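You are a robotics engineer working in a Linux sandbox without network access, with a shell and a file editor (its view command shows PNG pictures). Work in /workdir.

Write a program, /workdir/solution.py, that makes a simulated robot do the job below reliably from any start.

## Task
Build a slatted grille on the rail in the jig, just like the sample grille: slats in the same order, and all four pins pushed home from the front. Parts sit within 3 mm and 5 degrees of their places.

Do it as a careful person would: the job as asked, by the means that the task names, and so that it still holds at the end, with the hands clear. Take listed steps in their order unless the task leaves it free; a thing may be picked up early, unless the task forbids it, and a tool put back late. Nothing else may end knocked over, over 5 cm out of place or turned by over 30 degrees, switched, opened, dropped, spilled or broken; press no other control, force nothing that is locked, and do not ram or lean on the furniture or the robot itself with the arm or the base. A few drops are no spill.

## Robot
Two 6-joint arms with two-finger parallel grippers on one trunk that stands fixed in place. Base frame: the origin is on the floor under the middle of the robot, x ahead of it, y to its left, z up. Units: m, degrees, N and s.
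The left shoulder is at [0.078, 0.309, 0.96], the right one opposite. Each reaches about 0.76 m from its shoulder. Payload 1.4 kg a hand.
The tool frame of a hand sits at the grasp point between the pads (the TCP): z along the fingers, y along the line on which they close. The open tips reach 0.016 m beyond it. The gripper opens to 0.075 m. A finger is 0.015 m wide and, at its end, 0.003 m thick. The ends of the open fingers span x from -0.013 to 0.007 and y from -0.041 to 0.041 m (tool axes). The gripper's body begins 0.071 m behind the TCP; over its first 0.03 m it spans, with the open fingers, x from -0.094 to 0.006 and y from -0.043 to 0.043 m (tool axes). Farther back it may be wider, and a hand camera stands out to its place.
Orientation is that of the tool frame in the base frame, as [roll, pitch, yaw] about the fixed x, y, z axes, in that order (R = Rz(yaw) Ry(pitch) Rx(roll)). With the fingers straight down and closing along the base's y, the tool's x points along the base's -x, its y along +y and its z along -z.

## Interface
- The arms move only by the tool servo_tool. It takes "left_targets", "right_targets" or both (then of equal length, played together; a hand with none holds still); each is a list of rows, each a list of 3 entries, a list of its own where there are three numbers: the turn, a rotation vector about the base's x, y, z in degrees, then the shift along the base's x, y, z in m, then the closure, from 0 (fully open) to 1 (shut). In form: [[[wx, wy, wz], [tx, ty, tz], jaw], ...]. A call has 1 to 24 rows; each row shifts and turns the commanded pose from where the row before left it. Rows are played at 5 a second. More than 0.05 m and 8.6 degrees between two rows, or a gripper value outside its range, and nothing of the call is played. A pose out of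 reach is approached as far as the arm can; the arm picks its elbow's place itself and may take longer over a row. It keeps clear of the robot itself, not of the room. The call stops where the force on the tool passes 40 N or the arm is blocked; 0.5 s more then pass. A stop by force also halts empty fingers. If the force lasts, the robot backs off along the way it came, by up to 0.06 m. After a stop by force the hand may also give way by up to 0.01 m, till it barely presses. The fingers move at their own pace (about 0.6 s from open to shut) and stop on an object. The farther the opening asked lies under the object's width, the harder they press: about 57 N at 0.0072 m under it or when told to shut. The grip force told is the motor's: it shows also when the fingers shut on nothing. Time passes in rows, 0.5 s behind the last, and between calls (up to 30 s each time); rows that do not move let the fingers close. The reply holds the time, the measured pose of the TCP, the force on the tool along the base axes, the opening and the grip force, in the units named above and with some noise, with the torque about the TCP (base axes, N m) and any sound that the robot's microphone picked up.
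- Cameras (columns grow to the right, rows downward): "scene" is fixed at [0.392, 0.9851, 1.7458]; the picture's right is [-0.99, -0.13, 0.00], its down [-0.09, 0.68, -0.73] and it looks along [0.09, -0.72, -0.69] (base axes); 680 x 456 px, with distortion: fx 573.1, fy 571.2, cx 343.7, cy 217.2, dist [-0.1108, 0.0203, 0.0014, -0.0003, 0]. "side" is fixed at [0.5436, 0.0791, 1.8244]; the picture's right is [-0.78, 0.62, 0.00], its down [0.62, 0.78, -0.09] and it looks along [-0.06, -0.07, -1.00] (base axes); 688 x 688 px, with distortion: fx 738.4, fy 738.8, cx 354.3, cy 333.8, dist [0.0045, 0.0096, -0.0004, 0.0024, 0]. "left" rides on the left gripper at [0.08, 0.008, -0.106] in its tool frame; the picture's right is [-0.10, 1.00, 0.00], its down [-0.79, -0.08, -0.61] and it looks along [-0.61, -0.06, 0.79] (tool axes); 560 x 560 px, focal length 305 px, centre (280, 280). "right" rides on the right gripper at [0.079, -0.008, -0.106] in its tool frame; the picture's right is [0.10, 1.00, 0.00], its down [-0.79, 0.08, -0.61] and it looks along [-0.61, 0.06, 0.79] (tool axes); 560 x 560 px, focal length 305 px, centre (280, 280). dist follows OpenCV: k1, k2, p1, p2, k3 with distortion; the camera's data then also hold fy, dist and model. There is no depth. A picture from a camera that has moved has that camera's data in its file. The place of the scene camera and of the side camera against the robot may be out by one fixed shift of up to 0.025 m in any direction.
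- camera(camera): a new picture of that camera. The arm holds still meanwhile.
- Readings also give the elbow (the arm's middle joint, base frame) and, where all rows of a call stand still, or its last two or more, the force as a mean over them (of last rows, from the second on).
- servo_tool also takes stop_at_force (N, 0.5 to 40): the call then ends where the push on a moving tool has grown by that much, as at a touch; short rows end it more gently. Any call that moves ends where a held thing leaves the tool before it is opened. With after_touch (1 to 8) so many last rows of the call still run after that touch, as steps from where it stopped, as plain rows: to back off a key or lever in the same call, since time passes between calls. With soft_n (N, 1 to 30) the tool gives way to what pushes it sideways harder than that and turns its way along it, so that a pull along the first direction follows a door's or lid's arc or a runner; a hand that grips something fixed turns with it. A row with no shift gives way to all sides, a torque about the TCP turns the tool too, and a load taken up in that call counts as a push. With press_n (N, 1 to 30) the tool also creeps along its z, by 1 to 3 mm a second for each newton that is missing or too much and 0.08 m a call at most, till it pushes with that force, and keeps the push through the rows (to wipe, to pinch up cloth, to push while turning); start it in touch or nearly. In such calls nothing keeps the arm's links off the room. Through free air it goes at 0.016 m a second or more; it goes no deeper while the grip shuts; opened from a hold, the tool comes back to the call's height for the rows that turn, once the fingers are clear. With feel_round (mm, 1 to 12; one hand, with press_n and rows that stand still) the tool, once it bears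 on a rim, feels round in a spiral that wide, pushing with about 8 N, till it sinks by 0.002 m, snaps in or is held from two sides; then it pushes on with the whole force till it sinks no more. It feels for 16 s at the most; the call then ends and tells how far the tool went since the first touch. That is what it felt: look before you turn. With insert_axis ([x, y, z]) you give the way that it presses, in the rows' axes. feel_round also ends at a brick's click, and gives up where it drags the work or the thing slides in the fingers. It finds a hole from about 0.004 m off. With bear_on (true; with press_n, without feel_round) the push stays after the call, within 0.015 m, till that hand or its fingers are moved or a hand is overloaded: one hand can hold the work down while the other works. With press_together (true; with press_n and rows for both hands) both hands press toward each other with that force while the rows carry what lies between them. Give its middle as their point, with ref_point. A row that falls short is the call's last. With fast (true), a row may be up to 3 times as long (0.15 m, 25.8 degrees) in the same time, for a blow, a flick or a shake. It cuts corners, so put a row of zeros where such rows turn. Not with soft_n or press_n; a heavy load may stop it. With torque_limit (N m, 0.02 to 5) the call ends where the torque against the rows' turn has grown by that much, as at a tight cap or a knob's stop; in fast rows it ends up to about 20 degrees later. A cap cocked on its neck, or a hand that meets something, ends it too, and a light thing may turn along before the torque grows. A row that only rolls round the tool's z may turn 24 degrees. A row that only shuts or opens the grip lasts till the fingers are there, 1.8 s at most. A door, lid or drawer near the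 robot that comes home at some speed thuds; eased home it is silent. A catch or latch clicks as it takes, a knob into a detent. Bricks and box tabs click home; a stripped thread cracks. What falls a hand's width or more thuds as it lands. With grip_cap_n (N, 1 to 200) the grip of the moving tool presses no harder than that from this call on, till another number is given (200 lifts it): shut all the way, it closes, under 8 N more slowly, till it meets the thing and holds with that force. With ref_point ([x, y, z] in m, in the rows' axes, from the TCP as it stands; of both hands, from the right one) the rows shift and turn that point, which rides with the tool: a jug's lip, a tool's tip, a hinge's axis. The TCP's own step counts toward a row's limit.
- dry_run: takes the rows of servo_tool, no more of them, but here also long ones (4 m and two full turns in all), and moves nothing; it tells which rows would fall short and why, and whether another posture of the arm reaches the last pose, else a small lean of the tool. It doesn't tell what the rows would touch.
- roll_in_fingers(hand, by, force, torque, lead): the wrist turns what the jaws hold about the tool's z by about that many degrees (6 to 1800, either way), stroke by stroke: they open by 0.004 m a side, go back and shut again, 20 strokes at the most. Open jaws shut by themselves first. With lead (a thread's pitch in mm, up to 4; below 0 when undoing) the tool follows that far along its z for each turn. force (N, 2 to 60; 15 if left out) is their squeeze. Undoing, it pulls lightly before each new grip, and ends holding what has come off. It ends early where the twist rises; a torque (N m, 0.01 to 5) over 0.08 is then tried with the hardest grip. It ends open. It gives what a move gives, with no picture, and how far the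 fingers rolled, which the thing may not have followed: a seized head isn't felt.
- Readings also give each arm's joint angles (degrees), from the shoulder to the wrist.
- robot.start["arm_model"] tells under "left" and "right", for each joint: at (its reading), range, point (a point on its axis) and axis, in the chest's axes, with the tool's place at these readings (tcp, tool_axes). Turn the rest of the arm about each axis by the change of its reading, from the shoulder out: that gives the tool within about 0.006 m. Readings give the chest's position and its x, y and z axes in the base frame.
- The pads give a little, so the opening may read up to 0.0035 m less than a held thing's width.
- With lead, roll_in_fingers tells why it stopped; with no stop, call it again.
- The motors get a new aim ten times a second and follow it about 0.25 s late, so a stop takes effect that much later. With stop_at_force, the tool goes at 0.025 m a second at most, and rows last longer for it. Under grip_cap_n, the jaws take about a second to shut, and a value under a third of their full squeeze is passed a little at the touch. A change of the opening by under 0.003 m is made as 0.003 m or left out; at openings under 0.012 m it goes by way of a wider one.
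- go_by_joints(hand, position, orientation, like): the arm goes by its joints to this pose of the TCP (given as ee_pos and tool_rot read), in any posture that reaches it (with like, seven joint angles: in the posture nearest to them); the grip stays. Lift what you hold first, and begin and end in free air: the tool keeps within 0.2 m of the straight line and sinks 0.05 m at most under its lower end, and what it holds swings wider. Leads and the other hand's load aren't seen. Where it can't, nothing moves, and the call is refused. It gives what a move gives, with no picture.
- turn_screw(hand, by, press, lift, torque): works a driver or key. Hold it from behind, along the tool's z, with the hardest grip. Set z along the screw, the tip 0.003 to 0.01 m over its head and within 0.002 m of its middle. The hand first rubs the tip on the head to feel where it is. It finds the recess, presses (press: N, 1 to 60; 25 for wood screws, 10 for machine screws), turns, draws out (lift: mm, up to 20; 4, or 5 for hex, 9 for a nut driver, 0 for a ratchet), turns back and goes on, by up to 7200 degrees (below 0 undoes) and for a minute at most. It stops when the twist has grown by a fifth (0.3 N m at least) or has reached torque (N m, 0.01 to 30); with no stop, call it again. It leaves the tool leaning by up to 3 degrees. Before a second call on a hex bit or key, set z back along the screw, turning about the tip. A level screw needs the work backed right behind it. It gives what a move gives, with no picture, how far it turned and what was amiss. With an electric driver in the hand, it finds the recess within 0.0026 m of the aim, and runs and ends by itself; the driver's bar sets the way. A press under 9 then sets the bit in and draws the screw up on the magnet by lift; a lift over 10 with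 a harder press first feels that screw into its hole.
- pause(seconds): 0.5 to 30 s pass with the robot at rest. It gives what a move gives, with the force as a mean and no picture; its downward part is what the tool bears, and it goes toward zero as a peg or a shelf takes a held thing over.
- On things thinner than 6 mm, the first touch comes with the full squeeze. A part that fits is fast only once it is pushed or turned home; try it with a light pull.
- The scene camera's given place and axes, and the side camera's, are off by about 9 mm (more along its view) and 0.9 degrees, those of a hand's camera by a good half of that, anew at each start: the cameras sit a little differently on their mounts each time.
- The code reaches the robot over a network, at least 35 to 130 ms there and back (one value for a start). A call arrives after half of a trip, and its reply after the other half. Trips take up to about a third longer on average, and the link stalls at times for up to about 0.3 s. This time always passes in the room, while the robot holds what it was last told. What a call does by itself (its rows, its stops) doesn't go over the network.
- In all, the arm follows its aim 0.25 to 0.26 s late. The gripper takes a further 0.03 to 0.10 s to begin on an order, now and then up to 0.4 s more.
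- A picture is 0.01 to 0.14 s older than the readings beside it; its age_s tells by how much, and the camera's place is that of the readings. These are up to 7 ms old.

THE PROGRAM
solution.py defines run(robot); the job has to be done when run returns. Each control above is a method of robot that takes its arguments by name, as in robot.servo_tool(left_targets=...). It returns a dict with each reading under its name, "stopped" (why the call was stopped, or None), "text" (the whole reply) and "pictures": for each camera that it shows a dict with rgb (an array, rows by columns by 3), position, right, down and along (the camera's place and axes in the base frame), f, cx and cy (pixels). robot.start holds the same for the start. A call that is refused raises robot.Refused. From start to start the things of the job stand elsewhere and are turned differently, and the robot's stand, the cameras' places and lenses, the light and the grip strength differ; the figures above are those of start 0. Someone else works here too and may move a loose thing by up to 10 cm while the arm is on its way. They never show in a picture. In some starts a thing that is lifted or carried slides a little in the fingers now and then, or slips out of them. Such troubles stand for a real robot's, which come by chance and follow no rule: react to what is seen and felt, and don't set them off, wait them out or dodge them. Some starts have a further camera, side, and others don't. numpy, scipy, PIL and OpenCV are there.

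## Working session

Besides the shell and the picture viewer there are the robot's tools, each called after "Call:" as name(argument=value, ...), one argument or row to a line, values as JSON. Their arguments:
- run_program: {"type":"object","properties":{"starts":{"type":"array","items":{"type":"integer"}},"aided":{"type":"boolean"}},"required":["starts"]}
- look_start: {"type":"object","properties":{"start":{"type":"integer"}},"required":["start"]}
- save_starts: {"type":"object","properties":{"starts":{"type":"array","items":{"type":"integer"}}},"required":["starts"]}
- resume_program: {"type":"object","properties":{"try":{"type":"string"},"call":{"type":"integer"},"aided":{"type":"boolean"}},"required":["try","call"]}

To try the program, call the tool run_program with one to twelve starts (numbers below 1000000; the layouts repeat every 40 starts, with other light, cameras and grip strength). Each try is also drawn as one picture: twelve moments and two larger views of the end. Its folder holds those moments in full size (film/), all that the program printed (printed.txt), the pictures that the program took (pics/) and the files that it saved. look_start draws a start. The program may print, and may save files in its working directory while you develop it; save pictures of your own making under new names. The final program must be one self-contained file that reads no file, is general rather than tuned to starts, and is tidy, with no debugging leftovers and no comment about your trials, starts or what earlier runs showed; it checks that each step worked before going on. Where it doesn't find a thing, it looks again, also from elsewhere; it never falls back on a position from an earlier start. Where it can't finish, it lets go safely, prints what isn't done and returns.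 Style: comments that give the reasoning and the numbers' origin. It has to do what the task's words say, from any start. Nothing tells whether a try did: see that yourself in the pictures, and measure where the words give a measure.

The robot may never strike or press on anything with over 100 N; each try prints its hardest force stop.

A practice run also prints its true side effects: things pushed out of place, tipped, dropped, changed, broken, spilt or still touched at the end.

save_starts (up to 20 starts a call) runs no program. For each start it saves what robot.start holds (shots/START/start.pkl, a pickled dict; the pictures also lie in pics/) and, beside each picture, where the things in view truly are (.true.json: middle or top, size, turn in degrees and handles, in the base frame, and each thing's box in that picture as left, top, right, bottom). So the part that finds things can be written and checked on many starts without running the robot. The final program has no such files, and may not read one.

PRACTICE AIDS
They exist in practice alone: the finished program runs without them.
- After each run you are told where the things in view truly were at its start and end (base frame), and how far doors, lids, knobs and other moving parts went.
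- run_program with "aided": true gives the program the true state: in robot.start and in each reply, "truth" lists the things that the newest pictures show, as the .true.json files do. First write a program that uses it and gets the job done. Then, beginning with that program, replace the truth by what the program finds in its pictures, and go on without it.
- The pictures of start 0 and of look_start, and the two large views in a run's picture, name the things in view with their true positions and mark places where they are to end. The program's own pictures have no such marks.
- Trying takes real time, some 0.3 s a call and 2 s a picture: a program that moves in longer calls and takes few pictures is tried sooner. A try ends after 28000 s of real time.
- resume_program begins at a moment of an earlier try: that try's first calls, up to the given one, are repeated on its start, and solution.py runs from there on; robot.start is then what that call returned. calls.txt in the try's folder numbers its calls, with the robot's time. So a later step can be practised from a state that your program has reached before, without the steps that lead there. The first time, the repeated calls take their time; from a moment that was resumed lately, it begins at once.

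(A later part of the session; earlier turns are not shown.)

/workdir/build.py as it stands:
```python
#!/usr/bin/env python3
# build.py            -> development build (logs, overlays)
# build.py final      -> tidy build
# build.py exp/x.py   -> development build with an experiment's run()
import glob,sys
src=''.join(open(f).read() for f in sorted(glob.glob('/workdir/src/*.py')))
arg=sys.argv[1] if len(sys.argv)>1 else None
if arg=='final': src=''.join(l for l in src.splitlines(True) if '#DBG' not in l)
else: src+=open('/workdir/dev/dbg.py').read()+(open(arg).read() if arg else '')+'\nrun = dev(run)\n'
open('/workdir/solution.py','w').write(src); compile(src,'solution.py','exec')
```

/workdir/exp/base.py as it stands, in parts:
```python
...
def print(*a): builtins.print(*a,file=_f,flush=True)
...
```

Call:
run_program(
  starts=[381,399,126,13,33,4,18],
  aided=true,
)

```text
start 381: the program ran to its end; ended at 2390 s after 1137 calls; force stops 0; side effects: none; picture: runs/052_start381/film.png
truly, at the start (base frame, m): grille stile middle [0.255, 0.003, 0.749], turned -5.0 degrees; grille stile middle [0.315, -0.091, 0.749], turned 4.0 degrees; white slat middle [0.255, -0.3, 0.754], turned -90.0 degrees; beech slat middle [0.255, 0.24, 0.758], turned -90.0 degrees; walnut slat middle [0.407, -0.3, 0.754], turned -90.0 degrees; beech slat middle [0.293, 0.24, 0.758], turned -90.0 degrees; white slat middle [0.293, -0.3, 0.754], turned -90.0 degrees; beech slat middle [0.331, 0.24, 0.758], turned -90.0 degrees; white slat middle [0.331, -0.3, 0.754], turned -90.0 degrees; beech slat middle [0.369, 0.24, 0.758], turned -90.0 degrees; walnut slat middle [0.445, -0.3, 0.754], turned -90.0 degrees; beech slat middle [0.407, 0.24, 0.758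], turned -90.0 degrees; white slat middle [0.369, -0.3, 0.754], turned -90.0 degrees; top grille rail middle [0.621, -0.291, 0.756], turned -63.0 degrees; walnut pin middle [0.52, 0.307, 0.757], turned -90.0 degrees; walnut pin middle [0.52, 0.262, 0.757], turned -90.0 degrees
truly, at the end (base frame, m): grille stile middle [0.445, 0.056, 0.909], turned -90.0 degrees; grille stile middle [0.446, -0.117, 0.909], turned 90.0 degrees; white slat middle [0.445, -0.031, 0.826], turned -90.0 degrees; beech slat middle [0.445, -0.03, 0.843], turned -90.0 degrees; walnut slat middle [0.445, -0.031, 0.859], turned 90.0 degrees; beech slat middle [0.445, -0.031, 0.876], turned -90.0 degrees; white slat middle [0.445, -0.03, 0.892], turned -90.0 degrees; beech slat middle [0.445, -0.03, 0.908], turned -90.0 degrees; white slat middle [0.445, -0.031, 0.925], turned 90.0 degrees; beech slat middle [0.445, -0.031, 0.941], turned -90.0 degrees; walnut slat middle [0.445, -0.031, 0.958], turned -90.0 degrees; beech slat middle [0.445, -0.031, 0.974], turned -90.0 degrees; white slat middle [0.445, -0.031, 0.991], turned -90.0 degrees; top grille rail middle [0.446, -0.03, 1.015], turned 90.0 degrees; walnut pin middle [0.441, -0.119, 1.01], turned -93.0 degrees; walnut pin middle [0.441, -0.12, 0.809], turned 88.0 degrees
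ok ok ok ok built

start 399: the program ran to its end; ended at 2349 s after 1118 calls; force stops 0; side effects: none; picture: runs/052_start399/film.png
truly, at the start (base frame, m): grille stile middle [0.347, 0.128, 0.749], turned 2.0 degrees; grille stile middle [0.463, 0.096, 0.749], turned 5.0 degrees; white slat middle [0.355, -0.15, 0.754], turned -90.0 degrees; beech slat middle [0.355, 0.39, 0.758], turned -90.0 degrees; walnut slat middle [0.507, -0.15, 0.754], turned -90.0 degrees; beech slat middle [0.393, 0.39, 0.758], turned -90.0 degrees; white slat middle [0.393, -0.15, 0.754], turned -90.0 degrees; beech slat middle [0.431, 0.39, 0.758], turned -90.0 degrees; white slat middle [0.431, -0.15, 0.754], turned -90.0 degrees; beech slat middle [0.469, 0.39, 0.758], turned -90.0 degrees; walnut slat middle [0.545, -0.15, 0.754], turned -90.0 degrees; beech slat middle [0.507, 0.39, 0.758], turned -90.0 degrees; white slat middle [0.469, -0.15, 0.754], turned -90.0 degrees; top grille rail middle [0.655, -0.151, 0.756], turned -116.0 degrees; walnut pin middle [0.62, 0.458, 0.757], turned -90.0 degrees; walnut pin middle [0.62, 0.413, 0.757], turned -90.0 degrees
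truly, at the end (base frame, m): grille stile middle [0.545, 0.207, 0.909], turned -90.0 degrees; grille stile middle [0.546, 0.033, 0.909], turned 90.0 degrees; white slat middle [0.545, 0.119, 0.826], turned -90.0 degrees; beech slat middle [0.545, 0.12, 0.843], turned 90.0 degrees; walnut slat middle [0.545, 0.12, 0.859], turned 90.0 degrees; beech slat middle [0.545, 0.12, 0.876], turned -90.0 degrees; white slat middle [0.545, 0.12, 0.892], turned -90.0 degrees; beech slat middle [0.545, 0.12, 0.908], turned -90.0 degrees; white slat middle [0.545, 0.12, 0.925], turned -90.0 degrees; beech slat middle [0.545, 0.12, 0.941], turned -90.0 degrees; walnut slat middle [0.546, 0.12, 0.958], turned -90.0 degrees; beech slat middle [0.545, 0.121, 0.974], turned -90.0 degrees; white slat middle [0.545, 0.121, 0.991], turned -90.0 degrees; top grille rail middle [0.545, 0.12, 1.015], turned -90.0 degrees; walnut pin middle [0.541, 0.031, 0.809], turned -90.0 degrees; walnut pin middle [0.541, 0.031, 1.01], turned -90.0 degrees
ok ok ok ok built

start 126: the program ran to its end; ended at 2389 s after 1149 calls; force stops 0; side effects: none; picture: runs/052_start126/film.png
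truly, at the start (base frame, m): grille stile middle [0.361, 0.119, 0.749], turned -7.0 degrees; grille stile middle [0.441, 0.059, 0.749], turned 10.0 degrees; white slat middle [0.355, -0.2, 0.754], turned -90.0 degrees; beech slat middle [0.355, 0.34, 0.758], turned -90.0 degrees; walnut slat middle [0.507, -0.2, 0.754], turned -90.0 degrees; beech slat middle [0.393, 0.34, 0.758], turned -90.0 degrees; white slat middle [0.393, -0.2, 0.754], turned -90.0 degrees; beech slat middle [0.431, 0.34, 0.758], turned -90.0 degrees; white slat middle [0.431, -0.2, 0.754], turned -90.0 degrees; beech slat middle [0.469, 0.34, 0.758], turned -90.0 degrees; walnut slat middle [0.545, -0.2, 0.754], turned -90.0 degrees; beech slat middle [0.507, 0.34, 0.758], turned -90.0 degrees; white slat middle [0.469, -0.2, 0.754], turned -90.0 degrees; top grille rail middle [0.68, -0.064, 0.756], turned -99.0 degrees; walnut pin middle [0.62, 0.408, 0.757], turned -90.0 degrees; walnut pin middle [0.62, 0.363, 0.757], turned -90.0 degrees
truly, at the end (base frame, m): grille stile middle [0.545, 0.157, 0.909], turned -90.0 degrees; grille stile middle [0.545, -0.017, 0.909], turned 90.0 degrees; white slat middle [0.545, 0.07, 0.826], turned -90.0 degrees; beech slat middle [0.545, 0.071, 0.843], turned -90.0 degrees; walnut slat middle [0.545, 0.071, 0.859], turned 90.0 degrees; beech slat middle [0.545, 0.07, 0.876], turned 90.0 degrees; white slat middle [0.545, 0.07, 0.892], turned -90.0 degrees; beech slat middle [0.545, 0.07, 0.908], turned -90.0 degrees; white slat middle [0.545, 0.07, 0.925], turned -90.0 degrees; beech slat middle [0.545, 0.069, 0.941], turned -90.0 degrees; walnut slat middle [0.545, 0.069, 0.958], turned 90.0 degrees; beech slat middle [0.545, 0.069, 0.974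], turned -90.0 degrees; white slat middle [0.545, 0.069, 0.991], turned -90.0 degrees; top grille rail middle [0.545, 0.07, 1.015], turned -90.0 degrees; walnut pin middle [0.54, 0.159, 1.01], turned -91.0 degrees; walnut pin middle [0.541, -0.019, 1.01], turned 91.0 degrees
ok ok ok ok built

start 13: the program ran to its end; ended at 2556 s after 1199 calls; force stops 0; side effects: none; picture: runs/052_start13/film.png
truly, at the start (base frame, m): grille stile middle [0.399, 0.115, 0.749], turned -1.0 degrees; grille stile middle [0.484, 0.092, 0.749], turned -2.0 degrees; white slat middle [0.405, -0.2, 0.754], turned -90.0 degrees; beech slat middle [0.405, 0.34, 0.758], turned -90.0 degrees; walnut slat middle [0.557, -0.2, 0.754], turned -90.0 degrees; beech slat middle [0.443, 0.34, 0.758], turned -90.0 degrees; white slat middle [0.443, -0.2, 0.754], turned -90.0 degrees; beech slat middle [0.481, 0.34, 0.758], turned -90.0 degrees; white slat middle [0.481, -0.2, 0.754], turned -90.0 degrees; beech slat middle [0.519, 0.34, 0.758], turned -90.0 degrees; walnut slat middle [0.595, -0.2, 0.754], turned -90.0 degrees; beech slat middle [0.557, 0.34, 0.758], turned -90.0 degrees; white slat middle [0.519, -0.2, 0.754], turned -90.0 degrees; top grille rail middle [0.687, -0.199, 0.756], turned 96.0 degrees; walnut pin middle [0.67, 0.408, 0.757], turned -90.0 degrees; walnut pin middle [0.67, 0.363, 0.757], turned -90.0 degrees
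truly, at the end (base frame, m): grille stile middle [0.595, 0.157, 0.909], turned -90.0 degrees; grille stile middle [0.596, -0.017, 0.909], turned 90.0 degrees; white slat middle [0.595, 0.07, 0.826], turned -90.0 degrees; beech slat middle [0.595, 0.07, 0.843], turned -90.0 degrees; walnut slat middle [0.595, 0.07, 0.859], turned 90.0 degrees; beech slat middle [0.595, 0.07, 0.876], turned 90.0 degrees; white slat middle [0.595, 0.07, 0.892], turned -90.0 degrees; beech slat middle [0.595, 0.07, 0.908], turned -90.0 degrees; white slat middle [0.595, 0.07, 0.925], turned 90.0 degrees; beech slat middle [0.595, 0.07, 0.941], turned -90.0 degrees; walnut slat middle [0.595, 0.07, 0.958], turned -90.0 degrees; beech slat middle [0.595, 0.07, 0.974], turned 90.0 degrees; white slat middle [0.595, 0.07, 0.991], turned 90.0 degrees; top grille rail middle [0.596, 0.07, 1.015], turned 90.0 degrees; walnut pin middle [0.591, -0.019, 0.809], turned 90.0 degrees; walnut pin middle [0.59, 0.159, 0.809], turned 89.0 degrees
ok ok ok ok built

start 33: the program ran to its end; ended at 3420 s after 1506 calls; force stops 0; side effects: none; picture: runs/052_start33/film.png
truly, at the start (base frame, m): grille stile middle [0.315, 0.123, 0.749], turned 2.0 degrees; grille stile middle [0.41, 0.13, 0.749], turned 3.0 degrees; white slat middle [0.305, -0.2, 0.754], turned -90.0 degrees; beech slat middle [0.305, 0.34, 0.758], turned -90.0 degrees; walnut slat middle [0.457, -0.2, 0.754], turned -90.0 degrees; beech slat middle [0.343, 0.34, 0.758], turned -90.0 degrees; white slat middle [0.343, -0.2, 0.754], turned -90.0 degrees; beech slat middle [0.381, 0.34, 0.758], turned -90.0 degrees; white slat middle [0.381, -0.2, 0.754], turned -90.0 degrees; beech slat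 middle [0.419, 0.34, 0.758], turned -90.0 degrees; walnut slat middle [0.495, -0.2, 0.754], turned -90.0 degrees; beech slat middle [0.457, 0.34, 0.758], turned -90.0 degrees; white slat middle [0.419, -0.2, 0.754], turned -90.0 degrees; top grille rail middle [0.641, -0.163, 0.756], turned 118.0 degrees; walnut pin middle [0.57, 0.407, 0.757], turned -90.0 degrees; walnut pin middle [0.57, 0.362, 0.757], turned -90.0 degrees
truly, at the end (base frame, m): grille stile middle [0.495, 0.157, 0.909], turned -90.0 degrees; grille stile middle [0.495, -0.017, 0.909], turned 90.0 degrees; white slat middle [0.495, 0.071, 0.826], turned -90.0 degrees; beech slat middle [0.495, 0.07, 0.843], turned -90.0 degrees; walnut slat middle [0.495, 0.071, 0.859], turned 90.0 degrees; beech slat middle [0.495, 0.07, 0.876], turned -90.0 degrees; white slat middle [0.495, 0.07, 0.892], turned -90.0 degrees; beech slat middle [0.495, 0.07, 0.908], turned 90.0 degrees; white slat middle [0.495, 0.07, 0.925], turned -90.0 degrees; beech slat middle [0.495, 0.07, 0.941], turned -90.0 degrees; walnut slat middle [0.495, 0.07, 0.958], turned -90.0 degrees; beech slat middle [0.495, 0.07, 0.974], turned -90.0 degrees; white slat middle [0.495, 0.07, 0.991], turned 90.0 degrees; top grille rail middle [0.495, 0.07, 1.015], turned 90.0 degrees; walnut pin middle [0.57, 0.407, 0.757], turned -90.0 degrees; walnut pin middle [0.491, -0.019, 1.01], turned -90.0 degrees
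ok ok T too long

start 4: the program ran to its end; ended at 2426 s after 1107 calls; force stops 0; side effects: none; picture: runs/052_start4/film.png
truly, at the start (base frame, m): grille stile middle [0.257, -0.018, 0.749], turned -12.0 degrees; grille stile middle [0.353, -0.043, 0.749], turned 16.0 degrees; white slat middle [0.255, -0.25, 0.754], turned -90.0 degrees; beech slat middle [0.255, 0.29, 0.758], turned -90.0 degrees; walnut slat middle [0.407, -0.25, 0.754], turned -90.0 degrees; beech slat middle [0.293, 0.29, 0.758], turned -90.0 degrees; white slat middle [0.293, -0.25, 0.754], turned -90.0 degrees; beech slat middle [0.331, 0.29, 0.758], turned -90.0 degrees; white slat middle [0.331, -0.25, 0.754], turned -90.0 degrees; beech slat middle [0.369, 0.29, 0.758], turned -90.0 degrees; walnut slat middle [0.445, -0.25, 0.754], turned -90.0 degrees; beech slat middle [0.407, 0.29, 0.758], turned -90.0 degrees; white slat middle [0.369, -0.25, 0.754], turned -90.0 degrees; top grille rail middle [0.551, -0.23, 0.756], turned -81.0 degrees; walnut pin middle [0.52, 0.358, 0.757], turned -90.0 degrees; walnut pin middle [0.52, 0.313, 0.757], turned -90.0 degrees
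truly, at the end (base frame, m): grille stile middle [0.445, 0.107, 0.909], turned -90.0 degrees; grille stile middle [0.446, -0.067, 0.909], turned 90.0 degrees; white slat middle [0.445, 0.019, 0.826], turned -90.0 degrees; beech slat middle [0.445, 0.019, 0.843], turned -90.0 degrees; walnut slat middle [0.445, 0.019, 0.859], turned 90.0 degrees; beech slat middle [0.445, 0.02, 0.876], turned -90.0 degrees; white slat middle [0.445, 0.02, 0.892], turned -90.0 degrees; beech slat middle [0.446, 0.02, 0.908], turned -90.0 degrees; white slat middle [0.446, 0.02, 0.925], turned -90.0 degrees; beech slat middle [0.446, 0.019, 0.941], turned 90.0 degrees; walnut slat middle [0.446, 0.02, 0.958], turned -90.0 degrees; beech slat middle [0.446, 0.02, 0.974], turned -90.0 degrees; white slat middle [0.446, 0.02, 0.991], turned 90.0 degrees; top grille rail middle [0.446, 0.02, 1.015], turned 90.0 degrees; walnut pin middle [0.44, 0.109, 1.01], turned 93.0 degrees; walnut pin middle [0.441, -0.068, 1.01], turned -79.0 degrees
ok ok ok ok built

start 18: the program ran to its end; ended at 2582 s after 1148 calls; force stops 0; side effects: sd pin3 on the floor; picture: runs/052_start18/film.png
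truly, at the start (base frame, m): grille stile middle [0.379, 0.073, 0.749], turned -2.0 degrees; grille stile middle [0.443, 0.066, 0.749], turned -9.0 degrees; white slat middle [0.405, -0.2, 0.754], turned -90.0 degrees; beech slat middle [0.405, 0.34, 0.758], turned -90.0 degrees; walnut slat middle [0.557, -0.2, 0.754], turned -90.0 degrees; beech slat middle [0.443, 0.34, 0.758], turned -90.0 degrees; white slat middle [0.443, -0.2, 0.754], turned -90.0 degrees; beech slat middle [0.481, 0.34, 0.758], turned -90.0 degrees; white slat middle [0.481, -0.2, 0.754], turned -90.0 degrees; beech slat middle [0.519, 0.34, 0.758], turned -90.0 degrees; walnut slat middle [0.595, -0.2, 0.754], turned -90.0 degrees; beech slat middle [0.557, 0.34, 0.758], turned -90.0 degrees; white slat middle [0.519, -0.2, 0.754], turned -90.0 degrees; top grille rail middle [0.731, -0.137, 0.756], turned 84.0 degrees; walnut pin middle [0.67, 0.408, 0.757], turned -90.0 degrees; walnut pin middle [0.67, 0.363, 0.757], turned -90.0 degrees
truly, at the end (base frame, m): grille stile middle [0.595, 0.158, 0.909], turned -90.0 degrees; grille stile middle [0.595, -0.017, 0.909], turned 90.0 degrees; white slat middle [0.595, 0.071, 0.826], turned -90.0 degrees; beech slat middle [0.595, 0.071, 0.843], turned -90.0 degrees; walnut slat middle [0.595, 0.07, 0.859], turned 90.0 degrees; beech slat middle [0.595, 0.071, 0.876], turned 90.0 degrees; white slat middle [0.595, 0.071, 0.892], turned -90.0 degrees; beech slat middle [0.595, 0.07, 0.908], turned -90.0 degrees; white slat middle [0.595, 0.07, 0.925], turned 90.0 degrees; beech slat middle [0.595, 0.07, 0.941], turned -90.0 degrees; walnut slat middle [0.595, 0.07, 0.958], turned -90.0 degrees; beech slat middle [0.595, 0.07, 0.974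], turned 90.0 degrees; white slat middle [0.595, 0.07, 0.991], turned 90.0 degrees; top grille rail middle [0.595, 0.071, 1.015], turned 90.0 degrees; walnut pin middle [0.591, -0.018, 1.01], turned 90.0 degrees; walnut pin middle [0.575, 0.163, 0.785], turned -144.0 degrees
ok ok T no way to pick up the pin
```

```bash
cd /workdir && ./build.py final && python3 dev/unused.py; wc -l solution.py; awk 'length>120' solution.py | wc -l; grep -n "DBG\|dbg\|pickle\|open(" solution.py | head; python3 -m pyflakes solution.py 2>&1 | head
```

```text
undefined []
never used ['OFFSET', '_', 'run']
attrs never read set()
2811 solution.py
0
python3.13: No module named pyflakes
```

```bash
cd /workdir && grep -E "LIES|NIP|DROPPED|TROUBLE" runs/052_start33/out.txt | cut -c1-220 | tail -30; echo ------; grep -E "LIES|NIP|DROPPED|TROUBLE" runs/052_start18/out.txt | cut -c1-220 | tail -30
```

```text
[746] DROPPED [-33.  91. 271.]
[749] TROUBLE the pin is not where it was thread>grip>play>lose
[756] LIES [[0.982, 0.003, 0.191], [-0.101, 0.091, 0.006]]
[756] NIP left [[-0.9, -0.0, -0.44], [-0.0, 1.0, -0.0], [0.44, 0.0, -0.9]] 28
[783] LIES [[-0.524, -0.829, 0.194], [-0.151, -0.057, 0.006]]
[864] DROPPED [-38. -89. 274.]
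[867] TROUBLE the pin is not where it was thread>grip>play>lose
[912] LIES [[0.962, 0.194, 0.192], [-0.191, -0.128, 0.006]]
[969] DROPPED [-30.  88.  72.]
[972] TROUBLE the pin is not where it was thread>grip>play>lose
[1110] TROUBLE the pin is not where it was add>see_home>proud>lose
[1225] LIES [[-0.885, 0.425, 0.192], [0.012, -0.407, 0.006]]
[1225] NIP right [[0.31, -0.89, 0.32], [-0.95, -0.33, -0.0], [0.11, -0.31, -0.95]] 60
[1227] TROUBLE the pin is not where it was take_up>turn_round>hover_over>lose
[1363] TROUBLE the pin is not where it was add>see_home>proud>lose
[1502] TROUBLE too long add>find_again>find_parts>search
------
[44] TROUBLE the stile is not where it was take_up>pick>hover_over>lose
[750] DROPPED [-28.  90. 273.]
[753] TROUBLE the pin is not where it was thread>grip>play>lose
[882] LIES [[0.887, -0.421, 0.188], [0.253, -0.399, 0.006]]
[882] TROUBLE no way to pick up the pin fetch>take_up>turn_round>best_way
[941] DROPPED [-40. -90. 274.]
[944] TROUBLE the pin is not where it was thread>grip>play>lose
[966] LIES [[-0.003, -0.004, -1.0], [-0.131, -0.341, 0.009]]
[966] LIES [[0.882, -0.432, 0.189], [0.255, -0.398, 0.007]]
[1065] DROPPED [-35.  90.  71.]
[1068] TROUBLE the pin is not where it was thread>grip>play>lose
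[1121] LIES [[-0.98, 0.041, 0.193], [-0.027, 0.088, 0.046]]
[1121] LIES [[0.881, -0.433, 0.189], [0.256, -0.398, 0.007]]
[1131] TROUBLE the pin is not where it was fetch>take_up>pick>lose
[1145] LIES [[0.327, -0.926, 0.186], [-0.019, 0.089, 0.046]]
[1145] LIES [[0.881, -0.433, 0.189], [0.255, -0.398, 0.007]]
[1145] TROUBLE no way to pick up the pin fetch>take_up>turn_round>best_way
[1145] TROUBLE no way to pick up the pin fetch>take_up>turn_round>best_way
[1145] TROUBLE no way to pick up the pin fetch>take_up>turn_round>best_way
[1145] TROUBLE no way to pick up the pin fetch>take_up>turn_round>best_way
[1145] TROUBLE no way to pick up the pin fetch>take_up>turn_round>best_way
[1145] TROUBLE no way to pick up the pin fetch>take_up>turn_round>best_way
```

```bash
cd /workdir && grep -n "OFFSET" solution.py | head; python3 -c "import ast;ast.parse(open('solution.py').read());print('ok')"; grep -n -i -E "#.*(trial|start [0-9]|run [0-9]|earlier run|experiment|tried|tries|seen in|practice)" solution.py | head -20; grep -n "print(" solution.py; sed -n 1,110p solution.py
```

```text
412:    OFFSET, SAG, FLOP, WANDER, PLAY, ROOT, MOUNT, JITTER = range(8)
ok
2141:        # Far out, few of the hand's turns are within reach, so each of those is tried in many ways.
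2804:        print("The grille is built.")
2807:        print(f"Not finished: {trouble}. Not built in: {', '.join(undone) or 'nothing else'}.")
2811:        print(f"The hands are not clear: {trouble}.")
"""Builds the slatted grille on the rail in the jig.

The arms' readings are off by millimetres and degrees, while the joints of the grille leave about one
millimetre. So all is measured with the two hand cameras: the edges of known shapes are fitted to each
picture, and one Kalman filter learns from that both where the things are and how the arms err.

The job goes: find the fixtures, read the order of the sample's slats, and take stock of the parts; then
build in the two stiles, the eleven slats, the top rail and the four pins. One hand leads each part in
while the other one's camera watches. Each step is checked in a picture, and done again if it went wrong.
"""
import contextlib
import copy
import functools
import itertools
import math

import cv2
import numpy as np
from scipy.spatial import ConvexHull
from scipy.spatial.transform import Rotation

MM = 0.001
DEG = np.pi / 180
X, Y, Z = np.eye(3)
BENCH = 0.74  # height of the bench top; the arms' calibration takes up a centimetre or two


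# ----------------------------------------------------------------------------
# Poses: 4 x 4 matrices. A twist is (shift, rotation vector) in the pose's own axes.
# ----------------------------------------------------------------------------

def norm(v):
    return float(np.sqrt(np.dot(v, v)))


def unit(v):
    v = np.asarray(v, float)
    return v / np.maximum(np.linalg.norm(v, axis=-1, keepdims=True), 1e-12)


def skew(v):
    return np.array([[0, -v[2], v[1]], [v[2], 0, -v[0]], [-v[1], v[0], 0]])


def rot(vector):
    return cv2.Rodrigues(np.array(vector, float))[0]


def rotvec(matrix):
    sine = np.array([matrix[2, 1] - matrix[1, 2], matrix[0, 2] - matrix[2, 0],
                     matrix[1, 0] - matrix[0, 1]]) / 2
    if np.trace(matrix) > 2.999:  # OpenCV rounds very small turns to zero
        return sine
    return cv2.Rodrigues(np.ascontiguousarray(matrix))[0].ravel()


def pose(position=(0, 0, 0), rotation=None):
    T = np.eye(4)
    T[:3, 3] = position
    if rotation is not None:
        T[:3, :3] = rotation
    return T


def poses(positions, vectors):
    """Many poses at once, from positions and rotation vectors."""
    positions, vectors = np.broadcast_arrays(positions, vectors)
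    T = np.tile(np.eye(4), (len(positions), 1, 1))
    T[:, :3, 3], T[:, :3, :3] = positions, Rotation.from_rotvec(np.array(vectors)).as_matrix()
    return T


def spin(axis, degrees):
    return pose(rotation=rot(axis * degrees * DEG))


def from_axes(position, axes):
    """A pose from three axes that were rounded for printing."""
    return pose(position, Rotation.from_matrix(np.transpose(axes)).as_matrix())


def inv(T):
    return pose(-T[:3, 3] @ T[:3, :3], T[:3, :3].T)


def at(T, points):
    """Points given in the frame T, in the frame that T is given in."""
    return np.asarray(points, float) @ T[:3, :3].T + T[:3, 3]


def nudged(T, twist):
    return T @ pose(twist[:3], rot(twist[3:]))


def twist_between(A, B):
    D = inv(A) @ B
    return np.r_[D[:3, 3], rotvec(D[:3, :3])]


def apart(A, B):
    """The distance between two poses; a turn counts by how far it moves a point 0.1 m away."""
    return norm(twist_between(A, B) * (1, 1, 1, 0.1, 0.1, 0.1))


def between(A, B, shares):
    """Poses on the straight way from A to B."""
    steps = np.outer(shares, twist_between(A, B))
    return A @ poses(steps[:, :3], steps[:, 3:])
```

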